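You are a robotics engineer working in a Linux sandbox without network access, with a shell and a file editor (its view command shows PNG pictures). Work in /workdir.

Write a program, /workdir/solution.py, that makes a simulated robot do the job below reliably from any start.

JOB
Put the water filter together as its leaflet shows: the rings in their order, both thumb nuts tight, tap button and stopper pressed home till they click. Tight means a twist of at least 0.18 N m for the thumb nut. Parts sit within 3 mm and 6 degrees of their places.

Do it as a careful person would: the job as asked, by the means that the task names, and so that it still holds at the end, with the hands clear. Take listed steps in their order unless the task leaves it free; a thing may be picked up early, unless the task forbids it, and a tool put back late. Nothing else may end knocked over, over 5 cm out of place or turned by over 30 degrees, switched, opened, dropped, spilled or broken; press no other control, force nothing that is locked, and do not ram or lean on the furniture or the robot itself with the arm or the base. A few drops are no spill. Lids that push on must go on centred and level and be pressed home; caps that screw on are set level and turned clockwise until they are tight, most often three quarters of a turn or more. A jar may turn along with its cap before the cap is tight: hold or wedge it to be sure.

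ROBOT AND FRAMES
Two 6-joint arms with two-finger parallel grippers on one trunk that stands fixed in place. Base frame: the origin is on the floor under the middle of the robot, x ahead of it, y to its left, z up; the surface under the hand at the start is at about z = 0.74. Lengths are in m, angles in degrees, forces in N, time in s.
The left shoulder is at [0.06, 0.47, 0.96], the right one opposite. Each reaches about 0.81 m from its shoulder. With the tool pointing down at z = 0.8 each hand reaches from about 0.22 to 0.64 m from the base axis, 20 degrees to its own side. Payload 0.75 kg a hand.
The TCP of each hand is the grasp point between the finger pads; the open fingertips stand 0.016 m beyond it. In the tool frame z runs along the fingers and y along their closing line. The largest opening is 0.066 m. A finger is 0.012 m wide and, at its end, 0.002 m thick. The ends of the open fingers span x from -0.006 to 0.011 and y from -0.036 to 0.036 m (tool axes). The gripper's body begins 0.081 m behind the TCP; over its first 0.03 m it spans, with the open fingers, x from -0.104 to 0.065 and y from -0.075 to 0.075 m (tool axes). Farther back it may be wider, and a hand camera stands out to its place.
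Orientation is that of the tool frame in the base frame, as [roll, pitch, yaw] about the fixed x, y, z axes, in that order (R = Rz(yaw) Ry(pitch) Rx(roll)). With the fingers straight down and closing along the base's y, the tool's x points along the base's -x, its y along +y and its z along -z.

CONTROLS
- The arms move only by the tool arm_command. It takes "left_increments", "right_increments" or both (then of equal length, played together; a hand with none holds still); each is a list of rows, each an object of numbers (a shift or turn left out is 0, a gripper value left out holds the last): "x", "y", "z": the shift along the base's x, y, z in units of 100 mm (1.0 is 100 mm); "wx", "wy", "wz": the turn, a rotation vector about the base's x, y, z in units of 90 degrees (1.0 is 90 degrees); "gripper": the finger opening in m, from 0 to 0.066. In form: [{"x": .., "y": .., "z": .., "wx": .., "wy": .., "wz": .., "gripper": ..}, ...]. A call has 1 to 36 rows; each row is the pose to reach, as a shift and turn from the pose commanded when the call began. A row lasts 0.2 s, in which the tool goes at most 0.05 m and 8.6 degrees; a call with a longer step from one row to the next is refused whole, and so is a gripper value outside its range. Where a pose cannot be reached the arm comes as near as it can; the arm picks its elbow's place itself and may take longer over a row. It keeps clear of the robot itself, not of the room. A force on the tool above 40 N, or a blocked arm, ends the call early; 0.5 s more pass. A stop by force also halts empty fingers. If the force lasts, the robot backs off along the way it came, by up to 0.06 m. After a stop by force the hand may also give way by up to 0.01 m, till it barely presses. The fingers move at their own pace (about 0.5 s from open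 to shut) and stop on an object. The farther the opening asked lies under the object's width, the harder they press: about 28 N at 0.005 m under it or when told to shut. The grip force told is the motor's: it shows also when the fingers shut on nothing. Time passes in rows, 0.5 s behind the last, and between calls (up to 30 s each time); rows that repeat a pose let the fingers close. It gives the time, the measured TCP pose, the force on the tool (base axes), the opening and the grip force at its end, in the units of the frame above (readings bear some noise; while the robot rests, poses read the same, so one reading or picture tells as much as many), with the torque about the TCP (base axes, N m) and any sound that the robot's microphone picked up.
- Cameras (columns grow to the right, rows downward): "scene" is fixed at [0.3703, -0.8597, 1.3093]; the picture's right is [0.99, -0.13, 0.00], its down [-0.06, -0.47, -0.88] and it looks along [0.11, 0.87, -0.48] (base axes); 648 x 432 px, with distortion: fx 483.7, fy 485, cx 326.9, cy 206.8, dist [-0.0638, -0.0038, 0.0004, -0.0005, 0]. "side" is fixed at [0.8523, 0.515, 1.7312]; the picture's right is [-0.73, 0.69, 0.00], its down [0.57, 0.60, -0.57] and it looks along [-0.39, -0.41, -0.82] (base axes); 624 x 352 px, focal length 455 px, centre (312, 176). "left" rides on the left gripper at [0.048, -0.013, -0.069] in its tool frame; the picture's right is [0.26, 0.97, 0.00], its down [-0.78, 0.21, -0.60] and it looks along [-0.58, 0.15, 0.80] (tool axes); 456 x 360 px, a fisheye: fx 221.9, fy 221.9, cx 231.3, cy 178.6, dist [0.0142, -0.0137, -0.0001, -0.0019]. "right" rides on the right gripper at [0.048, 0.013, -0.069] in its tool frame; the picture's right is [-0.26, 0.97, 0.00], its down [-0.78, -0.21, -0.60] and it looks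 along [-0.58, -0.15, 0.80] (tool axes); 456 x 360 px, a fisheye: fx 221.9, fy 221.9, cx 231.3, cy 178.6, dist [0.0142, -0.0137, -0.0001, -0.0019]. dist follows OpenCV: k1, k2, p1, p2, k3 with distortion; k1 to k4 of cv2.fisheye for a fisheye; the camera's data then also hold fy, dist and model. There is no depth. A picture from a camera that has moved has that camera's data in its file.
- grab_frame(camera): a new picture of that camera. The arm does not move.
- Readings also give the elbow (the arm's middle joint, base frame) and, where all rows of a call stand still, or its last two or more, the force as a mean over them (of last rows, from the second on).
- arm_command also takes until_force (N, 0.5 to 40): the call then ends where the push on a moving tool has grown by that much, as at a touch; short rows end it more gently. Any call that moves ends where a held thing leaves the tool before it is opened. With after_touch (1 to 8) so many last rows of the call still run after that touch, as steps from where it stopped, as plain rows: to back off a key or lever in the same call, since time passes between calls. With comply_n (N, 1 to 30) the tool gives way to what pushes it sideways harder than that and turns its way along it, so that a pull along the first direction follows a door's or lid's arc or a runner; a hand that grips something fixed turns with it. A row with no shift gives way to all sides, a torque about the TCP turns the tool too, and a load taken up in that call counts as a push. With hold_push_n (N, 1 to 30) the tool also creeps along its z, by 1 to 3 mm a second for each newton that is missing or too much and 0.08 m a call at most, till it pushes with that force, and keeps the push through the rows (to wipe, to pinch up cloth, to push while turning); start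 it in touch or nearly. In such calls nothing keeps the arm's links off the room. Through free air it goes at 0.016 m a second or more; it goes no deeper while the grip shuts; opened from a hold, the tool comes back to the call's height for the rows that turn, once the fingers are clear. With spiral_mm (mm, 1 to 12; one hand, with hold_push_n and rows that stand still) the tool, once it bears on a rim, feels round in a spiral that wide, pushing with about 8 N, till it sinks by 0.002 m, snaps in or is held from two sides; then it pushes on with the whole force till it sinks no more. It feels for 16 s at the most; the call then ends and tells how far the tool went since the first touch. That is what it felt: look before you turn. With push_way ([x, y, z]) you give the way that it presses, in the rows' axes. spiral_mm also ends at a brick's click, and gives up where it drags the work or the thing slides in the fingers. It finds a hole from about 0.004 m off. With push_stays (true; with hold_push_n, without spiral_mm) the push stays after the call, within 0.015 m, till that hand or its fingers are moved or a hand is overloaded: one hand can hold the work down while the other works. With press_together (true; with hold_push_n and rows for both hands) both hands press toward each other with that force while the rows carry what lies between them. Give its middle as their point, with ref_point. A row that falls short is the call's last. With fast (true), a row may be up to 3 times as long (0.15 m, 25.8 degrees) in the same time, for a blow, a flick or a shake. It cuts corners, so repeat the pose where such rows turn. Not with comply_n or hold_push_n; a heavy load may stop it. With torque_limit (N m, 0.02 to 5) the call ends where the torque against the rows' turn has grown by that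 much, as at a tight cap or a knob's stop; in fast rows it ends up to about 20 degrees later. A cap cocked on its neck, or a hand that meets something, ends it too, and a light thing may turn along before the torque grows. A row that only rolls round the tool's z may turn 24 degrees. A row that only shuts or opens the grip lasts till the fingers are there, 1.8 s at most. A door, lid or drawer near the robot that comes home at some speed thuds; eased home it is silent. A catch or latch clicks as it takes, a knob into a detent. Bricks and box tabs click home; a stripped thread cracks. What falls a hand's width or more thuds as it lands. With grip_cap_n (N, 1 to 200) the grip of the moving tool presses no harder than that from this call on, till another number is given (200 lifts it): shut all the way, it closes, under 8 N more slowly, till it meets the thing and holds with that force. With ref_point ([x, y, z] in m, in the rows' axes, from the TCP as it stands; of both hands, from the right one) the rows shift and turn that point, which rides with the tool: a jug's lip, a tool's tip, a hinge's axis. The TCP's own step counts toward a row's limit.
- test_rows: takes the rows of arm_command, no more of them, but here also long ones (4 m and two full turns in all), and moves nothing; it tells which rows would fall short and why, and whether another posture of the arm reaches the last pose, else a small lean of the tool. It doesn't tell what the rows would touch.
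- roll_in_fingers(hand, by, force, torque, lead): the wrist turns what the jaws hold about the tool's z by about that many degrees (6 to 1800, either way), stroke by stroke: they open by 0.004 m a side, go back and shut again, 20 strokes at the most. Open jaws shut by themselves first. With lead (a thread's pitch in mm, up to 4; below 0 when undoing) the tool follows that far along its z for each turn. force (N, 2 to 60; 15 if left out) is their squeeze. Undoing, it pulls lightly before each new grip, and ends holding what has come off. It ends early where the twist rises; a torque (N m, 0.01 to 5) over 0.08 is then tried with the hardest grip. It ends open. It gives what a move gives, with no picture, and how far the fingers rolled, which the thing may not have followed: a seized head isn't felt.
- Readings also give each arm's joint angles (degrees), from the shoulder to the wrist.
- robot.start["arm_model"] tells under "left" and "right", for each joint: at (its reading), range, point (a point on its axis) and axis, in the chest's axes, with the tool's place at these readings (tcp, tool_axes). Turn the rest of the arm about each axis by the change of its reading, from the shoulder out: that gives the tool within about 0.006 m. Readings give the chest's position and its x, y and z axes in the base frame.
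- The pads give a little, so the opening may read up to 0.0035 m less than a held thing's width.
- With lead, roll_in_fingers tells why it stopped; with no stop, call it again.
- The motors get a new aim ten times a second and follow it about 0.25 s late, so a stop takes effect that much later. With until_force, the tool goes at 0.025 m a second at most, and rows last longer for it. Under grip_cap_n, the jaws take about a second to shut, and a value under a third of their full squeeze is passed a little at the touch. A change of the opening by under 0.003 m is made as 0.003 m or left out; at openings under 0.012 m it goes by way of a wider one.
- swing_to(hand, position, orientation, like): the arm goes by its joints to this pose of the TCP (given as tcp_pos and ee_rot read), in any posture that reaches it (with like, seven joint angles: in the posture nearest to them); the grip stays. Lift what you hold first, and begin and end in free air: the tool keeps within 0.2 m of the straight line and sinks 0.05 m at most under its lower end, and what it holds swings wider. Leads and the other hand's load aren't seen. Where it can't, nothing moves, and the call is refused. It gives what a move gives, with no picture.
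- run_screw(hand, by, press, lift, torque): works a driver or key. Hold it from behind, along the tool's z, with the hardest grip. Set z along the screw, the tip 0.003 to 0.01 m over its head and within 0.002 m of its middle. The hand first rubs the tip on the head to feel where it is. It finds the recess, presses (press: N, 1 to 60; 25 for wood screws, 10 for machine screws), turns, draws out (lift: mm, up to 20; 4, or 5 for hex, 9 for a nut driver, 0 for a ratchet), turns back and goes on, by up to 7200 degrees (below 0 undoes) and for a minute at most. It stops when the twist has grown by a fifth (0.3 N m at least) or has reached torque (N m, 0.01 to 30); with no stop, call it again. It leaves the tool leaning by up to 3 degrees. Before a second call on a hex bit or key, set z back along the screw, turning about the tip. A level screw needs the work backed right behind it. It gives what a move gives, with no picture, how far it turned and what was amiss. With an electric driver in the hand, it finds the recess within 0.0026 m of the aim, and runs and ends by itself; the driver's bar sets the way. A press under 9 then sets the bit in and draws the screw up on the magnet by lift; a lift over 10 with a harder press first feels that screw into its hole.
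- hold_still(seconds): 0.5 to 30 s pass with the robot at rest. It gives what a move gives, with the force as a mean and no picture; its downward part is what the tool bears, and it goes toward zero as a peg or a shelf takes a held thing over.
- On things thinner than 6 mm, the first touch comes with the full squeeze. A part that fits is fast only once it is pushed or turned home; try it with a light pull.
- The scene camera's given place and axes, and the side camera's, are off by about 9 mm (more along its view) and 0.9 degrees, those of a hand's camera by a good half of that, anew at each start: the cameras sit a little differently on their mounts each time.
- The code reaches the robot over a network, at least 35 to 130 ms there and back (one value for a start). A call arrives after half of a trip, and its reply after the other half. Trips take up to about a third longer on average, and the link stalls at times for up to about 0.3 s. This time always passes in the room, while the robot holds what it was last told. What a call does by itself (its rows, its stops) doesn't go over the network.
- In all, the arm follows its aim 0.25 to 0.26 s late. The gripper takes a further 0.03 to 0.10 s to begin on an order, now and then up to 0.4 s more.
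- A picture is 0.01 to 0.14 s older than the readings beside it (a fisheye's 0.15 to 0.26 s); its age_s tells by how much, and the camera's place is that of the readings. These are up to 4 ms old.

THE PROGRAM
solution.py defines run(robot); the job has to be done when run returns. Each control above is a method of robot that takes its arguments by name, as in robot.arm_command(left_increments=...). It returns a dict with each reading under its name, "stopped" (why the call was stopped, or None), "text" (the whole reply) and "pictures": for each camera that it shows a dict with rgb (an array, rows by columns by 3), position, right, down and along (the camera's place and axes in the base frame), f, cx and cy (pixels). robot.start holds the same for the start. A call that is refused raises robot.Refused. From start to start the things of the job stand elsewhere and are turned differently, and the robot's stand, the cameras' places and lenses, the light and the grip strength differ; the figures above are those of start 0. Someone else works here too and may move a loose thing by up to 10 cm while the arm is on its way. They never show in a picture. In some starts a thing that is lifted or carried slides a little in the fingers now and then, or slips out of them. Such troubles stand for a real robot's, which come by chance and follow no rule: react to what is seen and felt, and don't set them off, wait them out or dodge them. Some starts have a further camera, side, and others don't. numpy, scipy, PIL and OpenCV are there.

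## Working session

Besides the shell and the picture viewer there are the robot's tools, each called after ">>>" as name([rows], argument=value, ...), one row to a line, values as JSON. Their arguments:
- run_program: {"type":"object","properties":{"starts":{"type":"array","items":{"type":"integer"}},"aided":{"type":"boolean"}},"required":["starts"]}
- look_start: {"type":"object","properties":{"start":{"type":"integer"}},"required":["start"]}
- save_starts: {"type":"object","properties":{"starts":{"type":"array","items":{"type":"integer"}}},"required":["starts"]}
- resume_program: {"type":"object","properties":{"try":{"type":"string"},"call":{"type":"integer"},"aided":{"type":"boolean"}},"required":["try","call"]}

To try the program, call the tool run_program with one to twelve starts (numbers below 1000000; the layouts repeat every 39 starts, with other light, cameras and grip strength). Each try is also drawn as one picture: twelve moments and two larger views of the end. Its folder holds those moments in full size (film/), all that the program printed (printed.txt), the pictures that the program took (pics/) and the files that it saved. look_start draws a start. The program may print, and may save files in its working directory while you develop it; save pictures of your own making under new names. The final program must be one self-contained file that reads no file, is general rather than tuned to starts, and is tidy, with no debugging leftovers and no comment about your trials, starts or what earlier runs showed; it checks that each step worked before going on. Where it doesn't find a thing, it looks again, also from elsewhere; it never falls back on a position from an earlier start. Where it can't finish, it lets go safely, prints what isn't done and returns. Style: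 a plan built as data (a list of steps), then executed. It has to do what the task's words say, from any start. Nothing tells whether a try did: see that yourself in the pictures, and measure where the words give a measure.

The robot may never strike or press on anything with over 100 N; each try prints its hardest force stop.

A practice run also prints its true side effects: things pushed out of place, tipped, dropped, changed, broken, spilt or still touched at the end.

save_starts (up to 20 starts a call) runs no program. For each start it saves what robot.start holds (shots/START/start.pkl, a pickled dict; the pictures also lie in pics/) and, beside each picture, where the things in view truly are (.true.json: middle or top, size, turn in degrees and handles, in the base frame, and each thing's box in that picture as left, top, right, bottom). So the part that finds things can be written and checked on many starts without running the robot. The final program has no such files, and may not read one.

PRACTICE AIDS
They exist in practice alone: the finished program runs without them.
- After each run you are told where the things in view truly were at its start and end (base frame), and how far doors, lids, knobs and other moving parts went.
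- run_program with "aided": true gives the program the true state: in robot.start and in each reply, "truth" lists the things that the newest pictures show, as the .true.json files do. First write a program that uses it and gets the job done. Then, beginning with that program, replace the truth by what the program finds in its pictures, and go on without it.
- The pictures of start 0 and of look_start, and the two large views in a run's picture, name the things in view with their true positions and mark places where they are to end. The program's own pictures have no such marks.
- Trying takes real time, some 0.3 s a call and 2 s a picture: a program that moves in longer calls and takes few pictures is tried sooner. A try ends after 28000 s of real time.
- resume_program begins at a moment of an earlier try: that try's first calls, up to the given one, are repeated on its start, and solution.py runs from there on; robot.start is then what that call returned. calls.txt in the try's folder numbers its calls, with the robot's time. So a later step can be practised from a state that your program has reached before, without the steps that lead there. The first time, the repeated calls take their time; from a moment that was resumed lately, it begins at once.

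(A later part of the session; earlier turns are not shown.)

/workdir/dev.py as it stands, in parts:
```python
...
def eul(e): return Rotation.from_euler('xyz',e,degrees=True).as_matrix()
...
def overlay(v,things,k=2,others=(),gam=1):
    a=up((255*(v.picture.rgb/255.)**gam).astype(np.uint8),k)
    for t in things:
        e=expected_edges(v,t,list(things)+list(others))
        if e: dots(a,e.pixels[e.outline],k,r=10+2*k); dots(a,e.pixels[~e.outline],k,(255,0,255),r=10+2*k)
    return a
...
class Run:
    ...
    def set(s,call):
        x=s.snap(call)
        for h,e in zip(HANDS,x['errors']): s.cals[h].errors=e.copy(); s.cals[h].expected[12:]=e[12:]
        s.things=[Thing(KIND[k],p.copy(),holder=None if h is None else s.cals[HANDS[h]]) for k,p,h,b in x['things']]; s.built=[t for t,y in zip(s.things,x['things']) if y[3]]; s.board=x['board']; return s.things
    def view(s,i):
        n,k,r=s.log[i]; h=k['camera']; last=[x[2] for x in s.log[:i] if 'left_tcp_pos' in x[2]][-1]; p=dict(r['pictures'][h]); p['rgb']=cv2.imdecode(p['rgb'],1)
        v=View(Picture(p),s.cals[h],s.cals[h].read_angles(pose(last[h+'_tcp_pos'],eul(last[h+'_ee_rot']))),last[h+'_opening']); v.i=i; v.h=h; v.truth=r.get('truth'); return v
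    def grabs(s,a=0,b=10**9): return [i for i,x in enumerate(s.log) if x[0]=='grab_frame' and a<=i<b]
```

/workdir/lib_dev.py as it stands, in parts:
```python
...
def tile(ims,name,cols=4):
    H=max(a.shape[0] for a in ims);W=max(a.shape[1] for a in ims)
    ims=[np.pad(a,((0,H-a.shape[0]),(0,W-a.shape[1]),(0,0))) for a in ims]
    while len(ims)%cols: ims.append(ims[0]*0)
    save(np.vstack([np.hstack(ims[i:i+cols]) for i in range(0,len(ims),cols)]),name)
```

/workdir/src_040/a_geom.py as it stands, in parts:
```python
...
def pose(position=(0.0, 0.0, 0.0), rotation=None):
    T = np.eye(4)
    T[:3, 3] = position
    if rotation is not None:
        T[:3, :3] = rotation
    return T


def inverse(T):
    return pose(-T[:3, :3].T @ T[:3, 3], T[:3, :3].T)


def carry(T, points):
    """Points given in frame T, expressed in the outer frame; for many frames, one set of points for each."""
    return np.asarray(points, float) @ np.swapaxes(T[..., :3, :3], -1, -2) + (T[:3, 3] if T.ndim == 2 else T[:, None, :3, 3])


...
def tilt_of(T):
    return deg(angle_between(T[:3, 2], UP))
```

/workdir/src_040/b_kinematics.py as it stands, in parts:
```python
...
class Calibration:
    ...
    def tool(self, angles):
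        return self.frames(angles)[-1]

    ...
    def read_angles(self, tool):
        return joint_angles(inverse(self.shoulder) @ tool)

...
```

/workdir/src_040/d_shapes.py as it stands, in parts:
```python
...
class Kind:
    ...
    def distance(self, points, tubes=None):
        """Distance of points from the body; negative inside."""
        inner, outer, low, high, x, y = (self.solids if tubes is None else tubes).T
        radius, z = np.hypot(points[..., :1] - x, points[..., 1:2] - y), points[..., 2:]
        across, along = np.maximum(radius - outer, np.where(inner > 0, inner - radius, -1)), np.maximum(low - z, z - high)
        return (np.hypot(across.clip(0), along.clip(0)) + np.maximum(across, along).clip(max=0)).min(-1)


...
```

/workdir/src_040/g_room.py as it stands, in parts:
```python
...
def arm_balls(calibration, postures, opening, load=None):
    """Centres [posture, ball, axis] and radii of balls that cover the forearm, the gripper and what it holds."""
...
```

View /workdir/runs/040_start24/film.png

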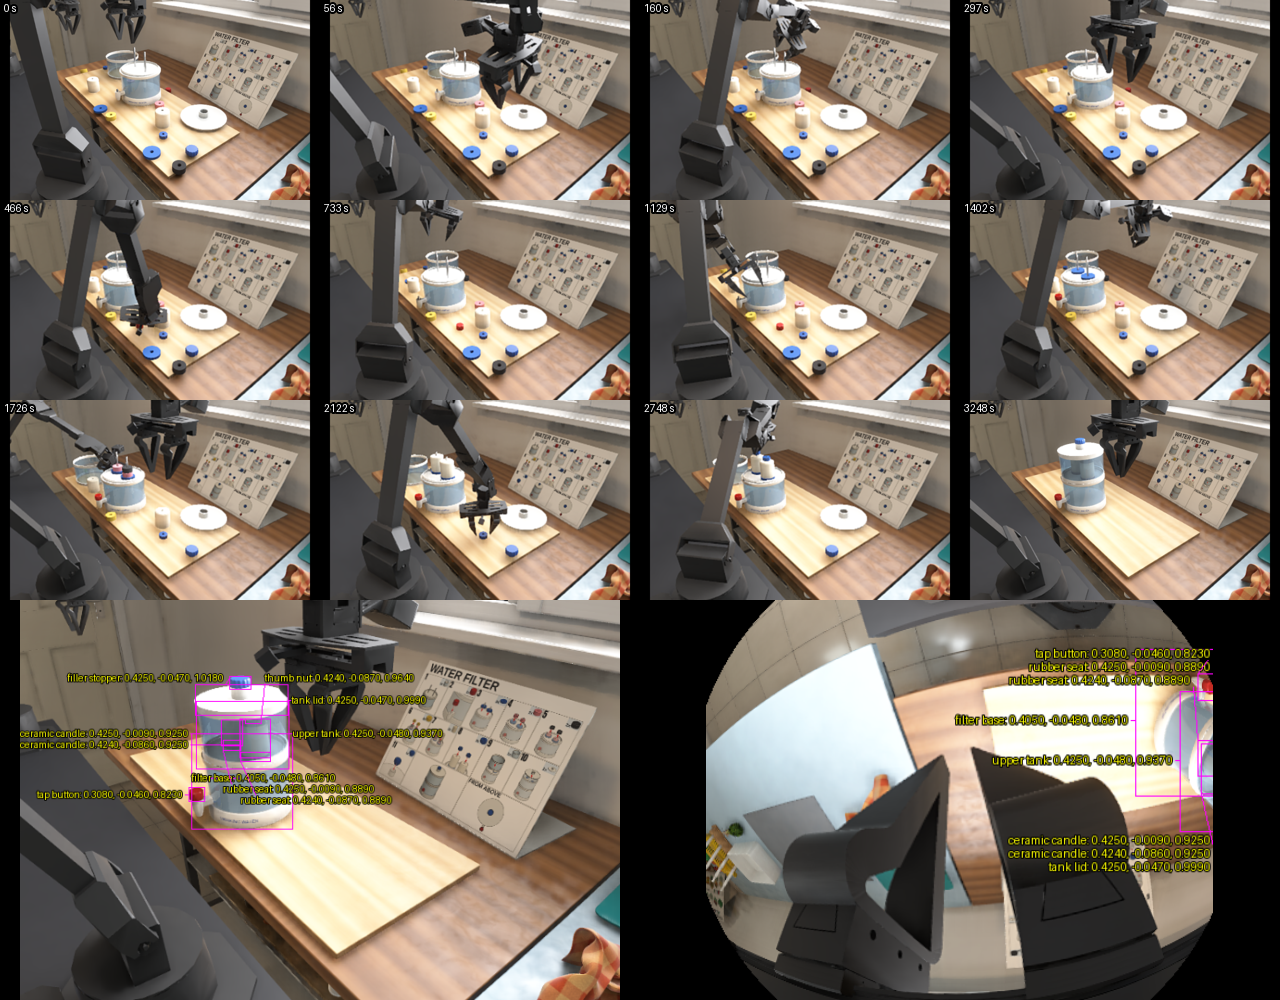

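```bash
cd /workdir; cat src/g_*.py src/h_*.py
```

```text
# ---------------------------------------------------------------- keeping clear

BOARD_SIZE = np.array([0.165, 0.44])
PLATFORM_FRONT, PLATFORM_TOP = 0.17, 0.833
BACK_OF_TABLE, LEAFLET_TOP = 0.58, 0.98


def finger_balls():
    """Points on one finger (y outward from its pad), each with the room it should keep."""
    balls = []
    for z in (16, 9, 1, -8, -18, -30, -42, -56, -70):
        back = 16 - z
        xs = np.linspace(-1.9 - 0.36 * min(back, 73), 29 if z < -45 else 7.8 + 0.205 * back, 2 + (back > 10) + (back > 40))
        balls += [(x, y, z, 0.05 * back) for x in xs for y in (0.1 * back, min(1.9 + 0.43 * back, 27))]
    return 1e-3 * np.array(balls)


FINGER_BALLS = finger_balls()
HAND_BALLS = 1e-3 * np.array(
    [(x, y, z, 4) for x in (-20, 20) for y in (-73, -45, 45, 73) for z in (-80, -98)]
    + [(0, y, -92, 16) for y in (-58, -30, 0, 30, 58)]
    + [(x, y, z, size) for y in (-9, 9) for x, z, size in ((51, -79, 14), (32, -92, 13), (-92, -119, 24))]
    + [(-55, 0, -122, 18), (0, 0, -120, 31), (0, 0, -160, 37), (0, 0, -200, 40)])


def gripper_balls(opening):
    finger = FINGER_BALLS + [0, opening / 2, 0, 0]
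    return np.vstack([finger, finger * [1, -1, 1, 1], HAND_BALLS])


def arm_balls(calibration, postures, opening, load=None):
    """Centres [posture, ball, axis] and radii of balls that cover the forearm, the gripper and what it holds."""
    frames = calibration.frames(postures)
    balls = gripper_balls(opening)
    if load is not None:
        rim = carry(load.pose, load.kind.rims[::6, :3])
        balls = np.vstack([balls, np.column_stack([rim, np.full(len(rim), 0.002)])])
    forearm = np.outer([0, 0.06, 0.12, 0.18, 0.24], UP)
    return (np.concatenate([carry(frames[-1], balls[:, :3]), carry(frames[2], forearm)], axis=1),
            np.r_[balls[:, 3], 0.05, 0.04, 0.035, 0.035, 0.04])


def box_distance(excess):
    """Distance from a box, given how far points lie beyond it along each axis."""
    return norm(excess.clip(0), axis=-1) + excess.max(-1).clip(max=0)


def detours(start, goal):
    """Ways for the joints from start to goal, by their corners: straight, raised from the shoulder, then at random."""
    lifts, dice = np.outer([0, 5, 10, 16, 24, 34], [0, -rad(1), 0, 0, 0, 0]), np.random.default_rng(0)
    for up, down in sorted(np.ndindex(6, 6), key=sum):
        yield [start] + [start + lifts[up]] * bool(up) + [goal + lifts[down]] * bool(down) + [goal]
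    for scatter in np.radians(np.linspace(3, 25, 400)):
        corners = dice.normal([start, (start + goal) / 2, goal] + dice.choice(lifts, 3), scatter)
        if comfort(corners).min() > 0:
            yield [start, *corners, goal]


class Room:
    """What stands around: the table, the board, the parts and the robot."""

    def __init__(self, arms):
        self.arms, self.things = arms, []
        self.board = self.backdrop = None
        self.whim = np.zeros(6)

    def beyond_board(self, points):
        """How far points lie outside the board, along each of its axes."""
        return abs(carry(inverse(self.board), points)) - np.r_[BOARD_SIZE, (BOARD - TABLE) / 2]

    def ground_distance(self, points):
        if self.board is None:
            return points[..., 2] - BOARD - BASE.top
        return np.minimum(points[..., 2] - TABLE, box_distance(self.beyond_board(points)))

    def lacks(self, kind):
        return sum(thing.kind is kind and not thing.doubted for thing in self.things) < kind.count

    def around(self, thing=None):
        """The other things that stand in the room."""
        return [other for other in self.things if other is not thing and not other.holder]

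    def gap_at(self, place):
        """How far a place on the table lies outside the nearest thing's circle."""
        return min([norm(thing.place[:2] - place[:2]) - thing.kind.radius for thing in self.around()], default=1.0)

    def misfit(self, thing):
        """From 0 up, how unlikely a thing's pose is: floating over what bears it, sunk in that, or toppling."""
        points, tilt = carry(thing.pose, thing.kind.rims[:, :3]), tilt_of(thing.pose)
        gap = min([other.kind.distance(carry(inverse(other.pose), points)).min() for other in self.around(thing)], default=1.0)
        propped = gap < 0.005 or abs(self.beyond_board(thing.place)[:2].max()) < thing.kind.extent
        toppling = not propped and (3 < tilt < 50 or 128 < tilt < 177)
        return 15 * max(abs(min(gap, self.ground_distance(points).min())) - 0.002, 0.0) + 0.25 * toppling

    def strain(self, postures):
        """A cost for postures near the joints' ends or with the wrist far turned. The whim lets a new attempt differ."""
        return 3 * np.exp(-comfort(postures).clip(0) / rad(8)) + np.nan_to_num(
            0.15 * (postures[:, 3] ** 2 + postures[:, 5] ** 2) + 1.5 * np.sin(postures @ self.whim) ** 2)

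    def clearance(self, arm, postures, opening, load=None, things=None, leeway=0.0):
        """For each posture the least room that the arm and its load keep, at most 0.03."""
        room = np.full(len(postures), -1.0)
        allowed = np.flatnonzero(comfort(postures) > -leeway)
        for first in range(0, len(allowed), 500):
            index = allowed[first:first + 500]
            points, radii = arm_balls(arm.calibration, postures[index], opening, load)
            gaps = np.minimum(self.ground_distance(points), self.fixture_distance(arm, points)) - radii
            for thing in self.around() if things is None else things:
                near = norm(points - thing.place, axis=-1) < thing.kind.extent + radii + 0.03
                distance = thing.kind.distance(carry(inverse(thing.pose), points[near]))
                gaps[near] = np.minimum(gaps[near], distance - np.broadcast_to(radii, near.shape)[near])
            room[index] = gaps.min(1).clip(max=0.03)
        return room

    def fixture_distance(self, arm, points):
        """Distance from the robot's platform, the arm's own foot and whatever stands behind the board."""
        shoulder = arm.calibration.shoulder[:3, 3]
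        distance = np.minimum(box_distance(points[..., ::2] - [PLATFORM_FRONT, PLATFORM_TOP]), box_distance(np.stack(
            [norm(points[..., :2] - shoulder[:2], axis=-1) - 0.075, points[..., 2] - shoulder[2] - 0.04], -1))) - 0.008
        far = points[..., 0] > BACK_OF_TABLE - 0.06
        if self.backdrop is not None and far.any():
            sideways = self.backdrop.query(points[far][:, :2], distance_upper_bound=0.08)[0].clip(max=1)
            distance[far] = np.minimum(distance[far], np.hypot(sideways, (points[far][:, 2] - LEAFLET_TOP).clip(0)))
        return distance

    def route(self, arm, goal, opening):
        """Postures on a clear way to the goal."""
        first, last = self.clearance(arm, np.array([arm.angles, goal]), opening, arm.held, leeway=np.inf)
        best, most = None, -np.inf
        for count, corners in enumerate(detours(arm.angles, goal)):
            path = joint_path(corners, 0.012, 4)
            room = self.clearance(arm, path, opening, arm.held, leeway=arm.leeway)
            gain = 0.002 * np.arange(len(path)) - 0.001
            wanted = np.minimum(first + gain, last + gain[::-1]).clip(max=0.02)
            if np.all(room > wanted.clip(max=0.004) - 0.001) and (room - wanted).min() > most:
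                best, most = corners, (room - wanted).min()
            if most >= (0 if count < 36 else -0.008):
                break
        if best is None:
            raise Trouble(f"there is no clear way for the {arm.name} arm")
        return joint_path(best)


# ---------------------------------------------------------------- choosing grasps

FINGERS_DOWN = np.diag([-1.0, 1.0, -1.0])
SPINS = np.array([spun(angle) for angle in np.radians(np.arange(0, 360, 12))])
HEADINGS = np.radians(np.arange(0, 360, 45))
HEADROOM, NUT_HEADROOM = 0.045, 0.035
STROKE_STEP = 4


def grasp_pose(kind, lean, rise=0.0, side=0, askew=0.0, spin=0.0):
    """The tool in a part's frame, leaning from its axis by so many degrees and closing across it, squarely or askew."""
    R = turn(rad(spin) * UP) @ turn([rad(askew), 0, 0]) @ turn([0, -rad(lean), 0]) @ FINGERS_DOWN
    height = kind.grip_height + rise * min(max(2 * math.cos(rad(lean)), -1), 1)
    return pose([0, side * kind.grip_radius, height] - R @ PINCH, R)


def square_grasps(kind):
    """The proper ways to hold a kind of part, and what each costs."""
    choices = [(lean, rise, side) for lean in range(-174, 180, 6) for rise in (0, 0.002, 0.004)
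               for side in ((-1, 1) if kind.grip_radius else (0,))]
    lean, rise, _ = np.array(choices).T
    return np.array([grasp_pose(kind, *choice) for choice in choices]), np.sin(np.radians(lean)) ** 2 + 3 * (rise / kind.top) ** 2 + 60 * rise + 0.7 * (lean < 0)


def gap_for(kind, narrow=False):
    return min(kind.width + (0.009 if narrow else 0.016), WIDE_OPEN)


def way_back(tools):
    """The steepest way out from between open fingers."""
    across = tools[..., :3, 1]
    way = UP - across * across[..., 2:]
    return way / norm(way, axis=-1, keepdims=True)


@dataclass
class Stop:
    """A pose where a part lies or is to go, what stands around, and how far above it the way has to be clear."""
    pose: np.ndarray
    things: list
    headroom: float = HEADROOM
    final: bool = False


@dataclass
class Move:
    """Which arm picks a part up, with which pose of the tool, how awkward that is, and where it takes the part."""
    arm: Arm
    tool: np.ndarray
    cost: float
    stop: Stop


def rate_tools(room, arm, tools, kind, stop, spare=0.0005):
    """A cost for each pose of the tool at a stop, infinite if it or the way up from it is out of reach or blocked."""
    cost = np.where(tools[:, 2, 2] < -0.3, 0.0, np.inf)
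    least = np.full(len(tools), 0.01)
    things = [*stop.things, Thing(kind, stop.pose)]
    ways = np.tile(UP, (len(tools), 1)) if stop.final else way_back(tools)
    for height in (0, stop.headroom, 0.4 * stop.headroom):
        index = np.flatnonzero(np.isfinite(cost))
        postures = arm.calibration.angles(shifted(tools[index], height * ways[index]))
        least[index] = np.minimum(least[index], room.clearance(arm, postures, gap_for(kind, stop.final), things=things))
        cost[index] = np.where(least[index] > spare, np.maximum(cost[index], room.strain(postures)), np.inf)
    return cost + 3 * np.exp(-least.clip(spare) / 0.002)


def rate_grasps(room, grasps, kind, stop):
    """For each arm and grasp, the best pose of the tool round the part's axis at a stop, and its cost."""
    tools = (stop.pose @ SPINS)[None] @ grasps[:, None]
    costs = np.array([rate_tools(room, arm, tools.reshape(-1, 4, 4), kind, stop).reshape(tools.shape[:2]) for arm in room.arms])
    return tools[np.arange(len(grasps)), costs.argmin(2)], costs.min(2)


def awkward_grasps(room, kind, stop):
    """Grasps for a part in a tight spot, found by trying many and varying the best, and what each costs."""
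    dice = np.random.default_rng(0)
    low, high = np.array([[-200, 0, 0, -90, -20], [200, 0.007, 0, 90, 380]])
    choices = dice.uniform(low, high, (12000, 5))
    for scatter in ([6, 0.002, 0, 10, 10], [3, 0.001, 0, 5, 5], [2, 0.0005, 0, 3, 3], [0] * 5):
        grasps = np.array([grasp_pose(kind, *choice) for choice in choices])
        costs = 1 + 200 * choices[:, 1] + 3 * np.sin(np.radians(2 * choices[:, 3])) ** 2
        best = np.argsort(costs + np.min([rate_tools(room, arm, stop.pose @ grasps, kind, stop, -0.05) for arm in room.arms], axis=0))[:20]
        choices = np.vstack([choices[best], dice.normal(np.repeat(choices[best], 40, axis=0), scatter).clip(low, high)])
    return grasps[best], costs[best]


def ways_to_grip(room, kind, stop):
    """The grasps that take a part at a stop, square ones if there are good ones, with the tool's poses and the costs."""
    grasps, grasp_costs = square_grasps(kind)
    tools, costs = rate_grasps(room, grasps, kind, stop)
    if costs.min() > 3 and kind.radius < 0.03:
        grasps, grasp_costs = map(np.concatenate, zip((grasps, grasp_costs), awkward_grasps(room, kind, stop)))
        tools, costs = rate_grasps(room, grasps, kind, stop)
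    return grasps, tools, costs + grasp_costs


def within_reach(room, kind, stop):
    return np.isfinite(rate_grasps(room, square_grasps(kind)[0], kind, stop)[1]).sum() > 3


def free_places(room, kind, things, count=5):
    """Places on the board, far apart, with room for a part and for the fingers round it."""
    places = carry(room.board, [[x, y, 0] for x in np.linspace(-0.125, 0.125, 11) for y in np.linspace(-0.4, 0.4, 33)])
    gaps = np.min([norm(other.place[:2] - places[:, :2], axis=1) - other.kind.radius - 0.04 * (other.kind is BASE)
                   for other in things], axis=0) - kind.radius
    merit = np.where(gaps > 0.008, gaps.clip(max=0.045) - 0.1 * abs(places[:, 0] - 0.39) - 0.04 * abs(abs(places[:, 1]) - 0.18), -1)
    chosen = []
    while len(chosen) < count and merit.max() > -1:
        chosen.append(places[merit.argmax()])
        merit[norm(places - chosen[-1], axis=1) < 0.11] = -1
    return chosen


def plan_move(room, thing, goal):
    """The first move that takes a part towards its goal: right there, or to a place to regrasp it. None if there is none."""
    kind, others = thing.kind, room.around(thing)
    grasps, grasp_costs = square_grasps(kind)
    stops = [Stop(thing.pose, others), goal]
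    tools, costs = zip(*(rate_grasps(room, grasps, kind, stop) for stop in stops))
    sideways = [slanted(90, heading) for heading in HEADINGS if kind.radius < 0.03]
    for axes, enough in (([], 10), ([UP], 19), (sideways, np.inf)) if np.isfinite(costs[0]).any() else ():
        stops += [Stop(lying(kind, place, axis, BOARD), others) for axis in axes for place in free_places(room, kind, others)]
        costs = [*costs, *(rate_grasps(room, grasps, kind, stop)[1] for stop in stops[len(costs):])]
        moves = np.array(costs)[:, None] + np.array(costs) + grasp_costs
        to_go, towards = dijkstra(np.nan_to_num(moves.min((2, 3)) + 3, posinf=0), indices=1, return_predecessors=True)
        if to_go[0] < enough:
            arm, grasp = divmod(moves[0, towards[0]].argmin(), len(grasps))
            return Move(room.arms[arm], tools[0][arm, grasp], costs[0][arm, grasp], stops[towards[0]])
    return None


def plan_fetch(room, thing, places, others):
    """A move that takes a part to one of the places, gripped askew if need be. None if there is none."""
    kind, tilt = thing.kind, tilt_of(thing.pose)
    axes = [UP] if tilt < 60 else [-UP] if tilt > 150 else [slanted(90, heading) for heading in HEADINGS]
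    grasps, tools, costs = ways_to_grip(room, kind, Stop(thing.pose, room.around(thing)))
    few = np.argsort(costs.min(0))[:20]
    best, least = None, np.inf
    for rank, place in enumerate(places):
        for stop in (Stop(lying(kind, place, axis, BOARD), others) for axis in axes):
            totals = costs[:, few] + rate_grasps(room, grasps[few], kind, stop)[1] + 0.5 * rank
            if totals.min() < least:
                arm, grasp = divmod(totals.argmin(), len(few))
                best, least = Move(room.arms[arm], tools[arm, few[grasp]], costs[arm, few[grasp]], stop), totals.min()
    return best


def find_blocker(room, thing):
    """The thing that keeps the hand from a part most; of equal ones the smallest."""
    others = room.around(thing)
    near = sorted(others, key=lambda other: other.kind.distance(carry(inverse(other.pose), thing.place)))[:3]
    costs = [ways_to_grip(room, thing.kind, Stop(thing.pose, [other for other in others if other is not blocker]))[2].min()
             + 5 * blocker.kind.extent for blocker in near]
    return near[np.argmin(costs)]


def plan_stroke(room, nut):
    """The arm and the tool's poses for the longest clockwise turn that can be given to a nut, leaning little if it can be."""
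    best, most = None, 0.0
    upright = nut.pose @ np.array([spun(-angle) for angle in np.radians(np.arange(0, 720, STROKE_STEP))])
    for arm in room.arms:
        for lean in range(-60, 66, 6):
            tools = upright @ grasp_pose(NUT, lean, 0.001)
            postures = arm.calibration.angles(tools)
            clear = room.clearance(arm, postures[:len(tools) // 2], gap_for(NUT, True), things=room.around(nut)) > 0.002
            fine = np.tile(clear, 2) & (comfort(postures) > rad(3))
            fine[1:] &= np.nan_to_num(abs(np.diff(postures, axis=0)).max(1), nan=9) < rad(12)
            first, end = max(np.flatnonzero(np.diff(np.r_[0, fine, 0])).reshape(-1, 2), key=np.ptp, default=(0, 0))
            middle, merit = (first + end) // 2, min(end - first, 60) / (1 + abs(lean) / 60 + 0.1 * (lean < 0))
            if merit > most and comfort(arm.calibration.angles(shifted(tools[middle], NUT_HEADROOM * UP))) > 0:
                best, most = (arm, tools[max(first, middle - 30):min(end, middle + 30)]), merit
    if best is None or len(best[1]) < 10:
        raise Trouble("there is no room to turn the thumb nut")
    return best


# ---------------------------------------------------------------- choosing viewpoints

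VIEW_POSES = np.array([pose(rotation=turn_onto(UP, slanted(lean, heading)) @ FINGERS_DOWN) @ spin for spin in SPINS[::3]
                       for lean in (0, 18, 36, 52) for heading in np.radians(np.arange(0, 360, 30 if lean else 360))])


def viewpoint(room, arm, point, distance, views=()):
    """The cost and the posture of the best look at a point, from about so far before the fingers and from a new side."""
    farther = np.repeat([1.0, 1.6, 2.6], len(VIEW_POSES))
    tools = np.tile(VIEW_POSES, (3, 1, 1))
    tools[:, :3, 3] = point - 0.012 * tools[:, :3, 0] - distance * farther[:, None] * tools[:, :3, 2]
    postures = arm.calibration.angles(tools)
    clear = room.clearance(arm, postures, WIDE_OPEN) > 0.014
    if not clear.any():
        return np.inf, None
    postures, eyes = postures[clear], (tools[clear] @ arm.calibration.mount())[:, :3, 3]
    ways = (eyes - point) / norm(eyes - point, axis=1, keepdims=True)
    cost = (room.strain(postures) + 0.2 * abs(postures - arm.angles).max(1) + 3 * np.log(farther[clear])
            + ((np.arccos(ways[:, 2]) - rad(35)) / rad(25)) ** 2)
    for thing in room.around():
        for corner in carry(inverse(thing.pose), point + CORNERS):
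            if 0.003 < thing.kind.distance(corner) < 0.25 and norm(thing.place - point) > 0.01:
                cost += 2 * (thing.kind.depth(corner, carry(inverse(thing.pose), eyes)) > 0)
    for view in views:
        cost += 5 * np.exp(-(np.arccos((ways @ unit(view.camera()[:3, 3] - point)).clip(-1, 1)) / rad(40)) ** 2)
    return cost.min(), postures[cost.argmin()]
```

```bash
cd /workdir; grep -n "" runs/040_start6/out.txt | sed -n 1,110p | cut -c1-170
```

```text
1:survey [1 0s] 
2:  search [73 184s] base tap button rubber seat mineral ring carbon ring sand ring ceramic candle thumb nut upper tank tank lid filler stopper
3:prepare [73 184s] 
4:  rec 0.6481 filler stopper[675.6, -81.9, 752.3]t180
5:  =inspect filler stopper[675.6, -81.9, 752.3]t180 from filler stopper[675.3, -81.9, 752.4]t180 true[-0.6, -2.1, -0.3]t180 
6:  fetch [78 226s] filler stopper[675.6, -81.9, 752.3]t180
7:    =plan_fetch   
8:    =find_blocker base[478.2, -101.5, 752.0]t0  cpu4
9:    draw_base [78 226s] 
10:      =base_stands  True a0.56 
11:      =close_in 0.0008695 aside[0.1 0.3] 
12:      find_base_again [96 265s] 
13:        =measure_base  True [ 436.5 -104.6] -177.6 a0.50 
14:    =plan_fetch right lean50 c4.8 ->([0.4, -0.3, 0.76], 180)  
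15:    pick [112 312s] filler stopper[675.6, -81.9, 752.3]t180 right lean50 c4.8 ->([0.4, -0.3, 0.76], 180)
16:      =close_in 0.0001598 aside[-0.8  0.9] 
17:      =see_in_hand  [1.9 0.  9.3] ax[49.7  0. ] a0.78 op38.3 
18:    set_down [126 332s] right
19:      =lower 0.02062  
20:fit [134 354s] fit the tap button 0
21:  search [134 354s] 
22:  rec 0.5205 tap button[487.8, 54.5, 760.6]t0
23:  =inspect tap button[487.8, 54.5, 760.6]t0 from tap button[488.1, 53.9, 760.5]t0  
24:  =plan_move left lean18 c2.0 ->FINAL  
25:  pick [139 371s] tap button[487.8, 54.5, 760.6]t0 left lean18 c2.0 ->FINAL
26:    =close_in 0.01325 aside[0.1 0.3] 
27:    XX pick Trouble something is in the way to the tap button
28:recover [149 384s] 
29:find_base_again [153 389s] 
30:  =measure_base  True [ 436.4 -104.4] -177.6 a0.50 
31:fit [168 439s] fit the tap button 0
32:  search [168 439s] 
33:  rec 0.4997 tap button[488.1, 54.4, 760.6]t0
34:  =inspect tap button[488.1, 54.4, 760.6]t0 from tap button[487.8, 54.5, 760.6]t0  
35:  =plan_move left lean18 c2.0 ->FINAL  
36:  pick [172 450s] tap button[488.1, 54.4, 760.6]t0 left lean18 c2.0 ->FINAL
37:    =close_in 0.01267 aside[0.2 0.1] 
38:    XX pick Trouble something is in the way to the tap button
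39:recover [181 461s] 
40:find_base_again [185 467s] 
41:  =measure_base  True [ 436.4 -104.5] -177.6 a0.48 
42:fit [199 509s] fit the tap button 0
43:  search [199 509s] 
44:  rec 0.4975 tap button[487.9, 54.2, 760.6]t0
45:  =inspect tap button[487.9, 54.2, 760.6]t0 from tap button[488.1, 54.4, 760.6]t0  
46:  =plan_move left lean18 c3.6 ->FINAL  
47:  pick [205 529s] tap button[487.9, 54.2, 760.6]t0 left lean18 c3.6 ->FINAL
48:    =close_in 0.01428 aside[-0.3  0.1] 
49:    XX pick Trouble something is in the way to the tap button
50:recover [214 541s] 
51:find_base_again [217 545s] 
52:  =measure_base  True [ 436.4 -104.7] -177.6 a0.47 
53:fit [234 595s] fit the tap button 0
54:  search [234 595s] 
55:  rec 0.5471 tap button[488.2, 54.3, 760.6]t0
56:  =inspect tap button[488.2, 54.3, 760.6]t0 from tap button[487.9, 54.2, 760.6]t0  
57:  =plan_move left lean18 c2.2 ->FINAL  
58:  pick [239 612s] tap button[488.2, 54.3, 760.6]t0 left lean18 c2.2 ->FINAL
59:    =close_in 0.0115 aside[ 0.5 -0.2] 
60:    XX pick Trouble something is in the way to the tap button
61:recover [248 623s] 
62:find_base_again [252 628s] 
63:  =measure_base  True [ 436.3 -104.9] -177.6 a0.53 
64:fit [269 683s] fit the tap button 0
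65:  search [269 683s] 
66:  rec 0.4847 tap button[488.1, 54.1, 760.6]t0
67:  =inspect tap button[488.1, 54.1, 760.6]t0 from tap button[488.2, 54.3, 760.6]t0  
68:  =plan_move left lean18 c2.0 ->FINAL  
69:  pick [274 700s] tap button[488.1, 54.1, 760.6]t0 left lean18 c2.0 ->FINAL
70:    =close_in 0.01084 aside[0.1 0.1] 
71:    XX pick Trouble something is in the way to the tap button
72:recover [284 713s] 
73:find_base_again [287 717s] 
74:  =measure_base  True [ 436.2 -104.6] -177.6 a0.50 
75:fit [304 772s] fit the tap button 0
76:  search [304 772s] 
77:  rec 0.4769 tap button[488.1, 53.9, 760.6]t0
78:  =inspect tap button[488.1, 53.9, 760.6]t0 from tap button[488.1, 54.1, 760.6]t0  
79:  =plan_move left lean18 c2.0 ->FINAL  
80:  pick [310 792s] tap button[488.1, 53.9, 760.6]t0 left lean18 c2.0 ->FINAL
81:    =close_in 0.01024 aside[ 0.9 -1. ] 
82:    XX pick Trouble something is in the way to the tap button
83:recover [320 805s] 
84:find_base_again [324 810s] 
85:  =measure_base  True [ 436.3 -104.4] -177.5 a0.50 
86:fit [339 863s] fit the tap button 0
87:  search [339 863s] 
88:  rec 0.4934 tap button[487.6, 54.3, 761.0]t180
89:  =inspect tap button[487.6, 54.3, 761.0]t180 from tap button[488.1, 53.9, 760.6]t0  
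90:  =plan_move   cpu15
91:  fetch [344 882s] tap button[487.6, 54.3, 761.0]t180
92:    =plan_fetch left lean6 c2.3 ->([0.38, 0.12, 0.76], 180)  
93:    pick [344 882s] tap button[487.6, 54.3, 761.0]t180 left lean6 c2.3 ->([0.38, 0.12, 0.76], 180)
94:      =close_in 0.002342 aside[ 0.3 -0.9] 
95:      =see_in_hand  [ 1.1  0.  15.9] ax[-6.5  0. ] a0.42 op26.4 
96:    set_down [361 915s] left
97:      =lower 0.01975  
98:  rec 0.5915 tap button[380.8, 119.6, 760.7]t0
99:  =inspect tap button[380.8, 119.6, 760.7]t0 from tap button[380.6, 119.2, 760.7]t180  
100:  =plan_move left lean30 c1.1 ->FINAL  
101:  pick [374 951s] tap button[380.8, 119.6, 760.7]t0 left lean30 c1.1 ->FINAL
102:    =close_in 0.0008103 aside[0.3 0.5] 
103:    =see_in_hand  [ 4.7  0.1 11. ] ax[-30.2  -0. ] a0.68 op26.4 
104:  =see_in_hand  [ 5.   0.  12.1] ax[-30.2  -0. ] a0.65 op26.4 
105:  =base_stands  True a0.38 
106:  line_up [393 989s] left fit the tap button 0
107:    =close_in -0.0007351 aside[0.6 0.6] 
108:    =see_in_hand  [ 4.9  0.1 12.4] ax[-30.2  -0. ] a0.63 op26.4 
109:    =close_in 0.0009267 aside[0.6 0.2] 
110:    =see_in_hand  [ 4.8  0.1 12.6] ax[-30.2  -0. ] a0.63 op26.4 
```

```bash
cd /workdir; cat dev.py | head -80; cat x1.py; python x1.py runs/040_start6 139 150 left
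```

```text
import sys,glob
for _f in sorted(glob.glob('/workdir/src/*.py')): exec(compile(open(_f).read(),_f,'exec'))
from lib_dev import *
np.set_printoptions(precision=2,suppress=True,linewidth=200)
def eul(e): return Rotation.from_euler('xyz',e,degrees=True).as_matrix()
def dots(a,uvs,k=2,col=(0,255,0),r=12):
    for u in uvs: cv2.circle(a,tuple(np.rint(((u+.5)*k-.5)*16).astype(int)),r,col,-1,cv2.LINE_AA,4)
    return a
from scipy.optimize import least_squares
KIND={k.name:k for k in KINDS}; KIND['filter base']=BASE
def true_thing(o):
    k=KIND[o['name']]; c=np.array(o['centre'])
    if k is BASE:
        y=rad(o['yaw']); return Thing(k,pose([c[0]-0.0195*math.sin(y),c[1]+0.0195*math.cos(y),BOARD],turn([0,0,y-math.pi/2])),np.array([1e-3,1e-3,1e-5,1e-5,1e-5,0.01]))
    if o['tilt']==0:
        z=min((TABLE,BOARD),key=lambda z:abs(z-o['foot_top_z'][0])); c[2]=z-k.bottom if abs(z-o['foot_top_z'][0])<0.002 else c[2]
        return Thing(k,pose(c),np.array([3e-4,3e-4,1e-4,1e-4,1e-4,1e-4]))
def log_views(run,cals=None):
    log=pickle.load(open(run+'/log.pkl','rb')); st=log[0][2]; out=[]; last=st
    cals=cals or {h:Calibration([0.06,0.47 if h=='left' else -0.47,0.96],inverse(pose(st[h+'_tcp_pos'],eul(st[h+'_ee_rot'])))@Picture(st['pictures'][h]).read_pose) for h in HANDS}
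    for i,(name,k,r) in enumerate(log):
        if 'left_tcp_pos' in r: last=r
        if name=='grab_frame' and k['camera'] in HANDS:
            h=k['camera']; v=View(Picture(r['pictures'][h]),cals[h],cals[h].read_angles(pose(last[h+'_tcp_pos'],eul(last[h+'_ee_rot']))),last[h+'_opening']); v.i=i; v.h=h; v.truth=r.get('truth'); out.append(v)
    return out,cals,log
def overlay(v,things,k=2,others=(),gam=1):
    a=up((255*(v.picture.rgb/255.)**gam).astype(np.uint8),k)
    for t in things:
        e=expected_edges(v,t,list(things)+list(others))
        if e: dots(a,e.pixels[e.outline],k,r=10+2*k); dots(a,e.pixels[~e.outline],k,(255,0,255),r=10+2*k)
    return a
import time
def survey_views(run):
    V,cals,log=log_views(run)
    for h,c in cals.items():
        vs=[v for v in V if v.h==h]; M=mount_from_fingers([v.picture for v in vs],c.read_mount,vs[0].opening)
        c.expected[12:]=c.errors[12:]=difference(c.read_mount,M)
    return V,cals,log
def ortho(V,z,f,cell=0.002):
    xs=np.arange(0.78,0.16,-cell); ys=np.arange(0.68,-0.68,-cell); G=np.stack([*np.meshgrid(xs,ys,indexing='ij'),np.full((len(xs),len(ys)),z)],-1); S=0;W=1e-6
    for v in V:
        C=v.camera(); P=carry(inverse(C),G.reshape(-1,3)); d=norm(P,axis=1); ok=d<0.6; ok[ok]=v.sees(P[ok],[],C); w=(ok*((C[2,3]-z)/d**2)**2).reshape(G.shape[:2])[...,None]
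        S=S+w*v.picture.sample(v.picture.project(P).reshape(*G.shape[:2],2),f(v.picture)).reshape(*G.shape[:2],-1); W=W+w
    return S/W
def cached(s,run='030'):
    V,cals,log=survey_views(glob.glob(f'runs/{run}_start{s}')[0]); calibrate_roughly(V); return V,cals,log
def heat(m,top): a=(m[::-1,::-1]/top*255).clip(0,255).astype(np.uint8); return np.dstack([a]*3)
def err(t,T):
    c=[np.array(o['centre']) for o in T if o['name']==t.kind.name]
    return min(((t.place-x)*1e3 for x in c),key=norm) if c else np.zeros(3)
def judge(room,V,T):
    tr=lambda t,G=np.eye(4): min([o for o in T if o['name']==t.kind.name],key=lambda o:norm(carry(G,t.place)-o['centre']),default=None)
    P=[(t.place,tr(t)['centre']) for t in room.things if tr(t) and tr(t)['tilt']==0 and norm(err(t,T))<20 and t.kind is not TANK]; A,B=np.array(P)[:,0],np.array(P)[:,1]
    R=Rotation.align_vectors(B-B.mean(0),A-A.mean(0))[0].as_matrix(); G=pose(B.mean(0)-R@A.mean(0),R); out=[]; worst=0
    for t in room.things:
        o=tr(t,G); a=agreement(best_views(V,t.place,[x for x in room.things if x is not t],6),t,room.things)
        if t.kind is BASE:
            b=[true_thing(o) for o in T if o['name']=='filter base'][0]; d=difference(b.pose,G@t.pose)*np.r_[[1e3]*3,[57.3]*3]; out.insert(0,f'base {d[[0,1,2,5]].round(1)}'+' BAD'*int(abs(d[5])>1.5))
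        elif o is None: out.append(f'btn{t.place.round(2)} {tilt_of(t.pose):.0f} a{a:.2f}')
        else:
            e=norm(carry(G,t.place)-o['centre'])*1e3; ti=tilt_of(t.pose); dt=min(abs(ti-o['tilt']),abs(180-ti-o['tilt']) if t.kind.two_faced else 999); worst=max(worst,e)
            if e>2.5 or dt>5 or a<0.55: out.append(f"{t.kind.name[:6]} e{e:.1f} tilt {ti:.0f}/{o['tilt']} a{a:.2f}")
    out+=[f'LACKS {k.name}' for k in KINDS if room.lacks(k)]
    return f'G{np.degrees(turn_vector(R)).round(1)}{((B-A).mean(0)*1e3).round(1)} worst {worst:.1f} | '+' | '.join(out)

View.tool=lambda v:v.camera()@inverse(v.calibration.mount())
class Run:
    def __init__(s,run):
        s.log=pickle.load(open(run+'/log.pkl','rb')); s.snaps=pickle.load(open(run+'/snaps.pkl','rb')); st=s.log[0][2]
        s.cals={h:Calibration([0.06,0.47 if h=='left' else -0.47,0.96],inverse(pose(st[h+'_tcp_pos'],eul(st[h+'_ee_rot'])))@Picture(st['pictures'][h]).read_pose) for h in HANDS}
        s.set(len(s.log))
    def snap(s,call): return [x for x in s.snaps if x['call']<=call][-1]
    def set(s,call):
        x=s.snap(call)
        for h,e in zip(HANDS,x['errors']): s.cals[h].errors=e.copy(); s.cals[h].expected[12:]=e[12:]
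        s.things=[Thing(KIND[k],p.copy(),holder=None if h is None else s.cals[HANDS[h]]) for k,p,h,b in x['things']]; s.built=[t for t,y in zip(s.things,x['things']) if y[3]]; s.board=x['board']; return s.things
    def view(s,i):
        n,k,r=s.log[i]; h=k['camera']; last=[x[2] for x in s.log[:i] if 'left_tcp_pos' in x[2]][-1]; p=dict(r['pictures'][h]); p['rgb']=cv2.imdecode(p['rgb'],1)
        v=View(Picture(p),s.cals[h],s.cals[h].read_angles(pose(last[h+'_tcp_pos'],eul(last[h+'_ee_rot']))),last[h+'_opening']); v.i=i; v.h=h; v.truth=r.get('truth'); return v
    def grabs(s,a=0,b=10**9): return [i for i,x in enumerate(s.log) if x[0]=='grab_frame' and a<=i<b]
from dev import *
R=Run(sys.argv[1]); a,b,h=int(sys.argv[2]),int(sys.argv[3]),sys.argv[4]
for i in range(a,b):
    n,k,r=R.log[i]
    if n!='arm_command' or h+'_increments' not in k: continue
    rows=k[h+'_increments']; l=rows[-1]
    print(i,len(rows),np.array([l.get(x,0)*100 for x in 'xyz']).round(1),np.array([l.get(x,0)*90 for x in('wx','wy','wz')]).round(1),l.get('gripper'),{x:v for x,v in k.items() if 'incre' not in x},'->',np.array(r[h+'_tcp_pos'])*1e3,'F',r[h+'_force'],'M',r[h+'_moment'],round(r[h+'_opening']*1e3,1),(r['stopped'] or '')[:20])
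139 8 [-6.  -2.7 -6.3] [-17.5   4.7  10.9] 0.042 {} -> [487.   57.4 814.1] F [-2.3, 1.9, 2.4] M [0.02, -0.12, -0.03] 42.0 
141 7 [ -3.5  -4.5 -24. ] [ 0.  -0.2 -1.2] None {} -> [487.3  56.9 791.2] F [1.2, -1.3, 4.4] M [0.12, 0.12, 0.07] 42.0 
142 1 [1.7 1.8 0. ] [0.  0.  0.2] None {} -> [487.   57.1 789.6] F [-1.4, 1.5, 2.2] M [0.02, -0.09, 0.14] 42.0 
143 2 [-0.2 -0.7  0.2] [-0.2  0.1 -0. ] None {'hold_push_n': 3.0, 'push_way': [-1.0418914316669415e-06, 1.0950720218319333e-07, -0.9999999999994512]} -> [486.6  57.1 785.4] F [-3.8, 2.0, 2.6] M [0.14, 0.1, 0.03] 42.0 
144 2 [ 0.1 -0.7  0.2] [-0.2 -0.   0. ] None {'hold_push_n': 3.0, 'push_way': [-1.0418914316669415e-06, 1.0950720218319333e-07, -0.9999999999994512]} -> [487.2  56.9 783.9] F [-5.2, 4.6, 6.4] M [0.27, -0.03, 0.14] 42.0 
145 2 [-0.4 -0.6  0.2] [-0.2  0.1 -0. ] None {'hold_push_n': 3.0, 'push_way': [-1.0418914316669415e-06, 1.0950720218319333e-07, -0.9999999999994512]} -> [487.2  55.3 784.3] F [-10.3, 8.6, 7.2] M [0.17, -0.18, 0.1] 42.0 
146 2 [-0.4  0.7 -0.2] [ 0.2  0.1 -0. ] None {'hold_push_n': 3.0, 'push_way': [-1.0418914316669415e-06, 1.0950720218319333e-07, -0.9999999999994512]} -> [487.3  55.4 784.3] F [1.9, -0.9, 5.7] M [0.37, -0.02, -0.03] 42.0 
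147 2 [-0.5  0.6 -0.2] [ 0.2  0.1 -0.1] None {'hold_push_n': 3.0, 'push_way': [-1.0418914316669415e-06, 1.0950720218319333e-07, -0.9999999999994512]} -> [487.5  55.8 784.1] F [4.0, -2.8, 6.8] M [0.39, -0.16, 0.05] 42.0 
148 2 [-0.6  0.3 -0.1] [ 0.1  0.2 -0.1] None {'hold_push_n': 3.0, 'push_way': [-1.0418914316669415e-06, 1.0950720218319333e-07, -0.9999999999994512]} -> [486.8  56.5 784.1] F [-6.1, 5.6, 7.0] M [0.28, -0.19, 0.08] 42.0 
149 2 [ 5.3 -1.8  4.8] [-0.9 -1.2  0.2] None {} -> [489.   54.9 784.5] F [-7.2, 5.4, 5.0] M [0.12, 0.09, 0.07] 42.0 
```

```bash
cd /workdir; cat > y1.py <<'E'
from dev import *
R=Run(sys.argv[1]); ims=[]
for i in map(int,sys.argv[2:]):
    i=R.grabs(i)[0]; T=R.set(i); v=R.view(i); ims.append(overlay(v,[t for t in T],k=2 if len(sys.argv)<6 else 1)); print(i)
tile(ims,'a',2)
E
python y1.py runs/040_start6 140 205 ; python - <<'E'
import sys; sys.argv=['x']
exec(open('/workdir/dev.py').read())
R=Run('/workdir/runs/040_start6'); T=R.set(140)
for t in T: print(t.kind.name,(t.place*1e3).round(1),round(tilt_of(t.pose)))
r=R.log[147][2]; c=R.cals['left']; a=c.read_angles(pose(r['left_tcp_pos'],eul(r['left_ee_rot']))); print(c.tool(a), r['left_elbow'],np.degrees(a))
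P,rr=arm_balls(c,a[None],0.042)
for t in T:
    d=t.kind.distance(carry(inverse(t.pose),P[0]))-rr; i=d.argmin(); print(t.kind.name,round(d[i]*1e3,1),i,(carry(inverse(c.tool(a)),P[0][i])*1e3).round(),rr[i])
E
```

```text
140
206
base [ 436.5 -104.6  752. ] 0
upper tank [492.3 201.  805.5] 0
tank lid [ 562.5 -456.   769. ] 0
carbon ring [ 287.9 -199.7  760.9] 0
mineral ring [449.1 356.1 755.5] 19
mineral ring [ 408.2 -451.9  761. ] 0
carbon ring [329.5 179.9 761. ] 0
sand ring [303.9 -77.1 761.1] 0
thumb nut [ 418.2 -542.9  759.9] 2
thumb nut [324.8 266.7 760. ] 0
sand ring [247.2 116.2 755.5] 19
rubber seat [ 297.1 -483.7  756.5] 0
rubber seat [288.5  -8.7 756.5] 0
ceramic candle [ 323.1 -377.6  783.2] 0
ceramic candle [393.7  40.6 783.2] 0
filler stopper [ 395.2 -304.6  765.1] 180
tap button [487.8  54.5 760.6] 0
[[-0.1  -0.99 -0.03  0.49]
 [-0.94  0.11 -0.32  0.06]
 [ 0.32 -0.   -0.95  0.79]
 [ 0.    0.    0.    1.  ]] [0.274, 0.2929, 1.088] [ -39.56   54.14   57.97  -16.17   57.84 -114.33]
base 46.2 140 [ 51.   9. -79.] 0.014
upper tank 2.6 50 [-28.  30. -70.] 0.0043
tank lid 409.7 137 [ 51.  -9. -79.] 0.014
carbon ring 284.2 25 [ 15.  38. -18.] 0.0017000000000000001
mineral ring 164.5 142 [ -92.    9. -119.] 0.024
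mineral ring 472.6 140 [ 51.   9. -79.] 0.014
carbon ring 123.1 122 [-20.  73. -80.] 0.004
sand ring 180.6 25 [ 15.  38. -18.] 0.0017000000000000001
thumb nut 565.8 140 [ 51.   9. -79.] 0.014
thumb nut 176.7 142 [ -92.    9. -119.] 0.024
sand ring 175.5 122 [-20.  73. -80.] 0.004
rubber seat 522.7 140 [ 51.   9. -79.] 0.014
rubber seat 152.4 33 [ 17.  43. -30.] 0.0023000000000000004
ceramic candle 407.7 140 [ 51.   9. -79.] 0.014
ceramic candle 27.2 33 [ 17.  43. -30.] 0.0023000000000000004
filler stopper 336.8 140 [ 51.   9. -79.] 0.014
tap button 7.4 0 [-2. 21. 16.] 0.0
```

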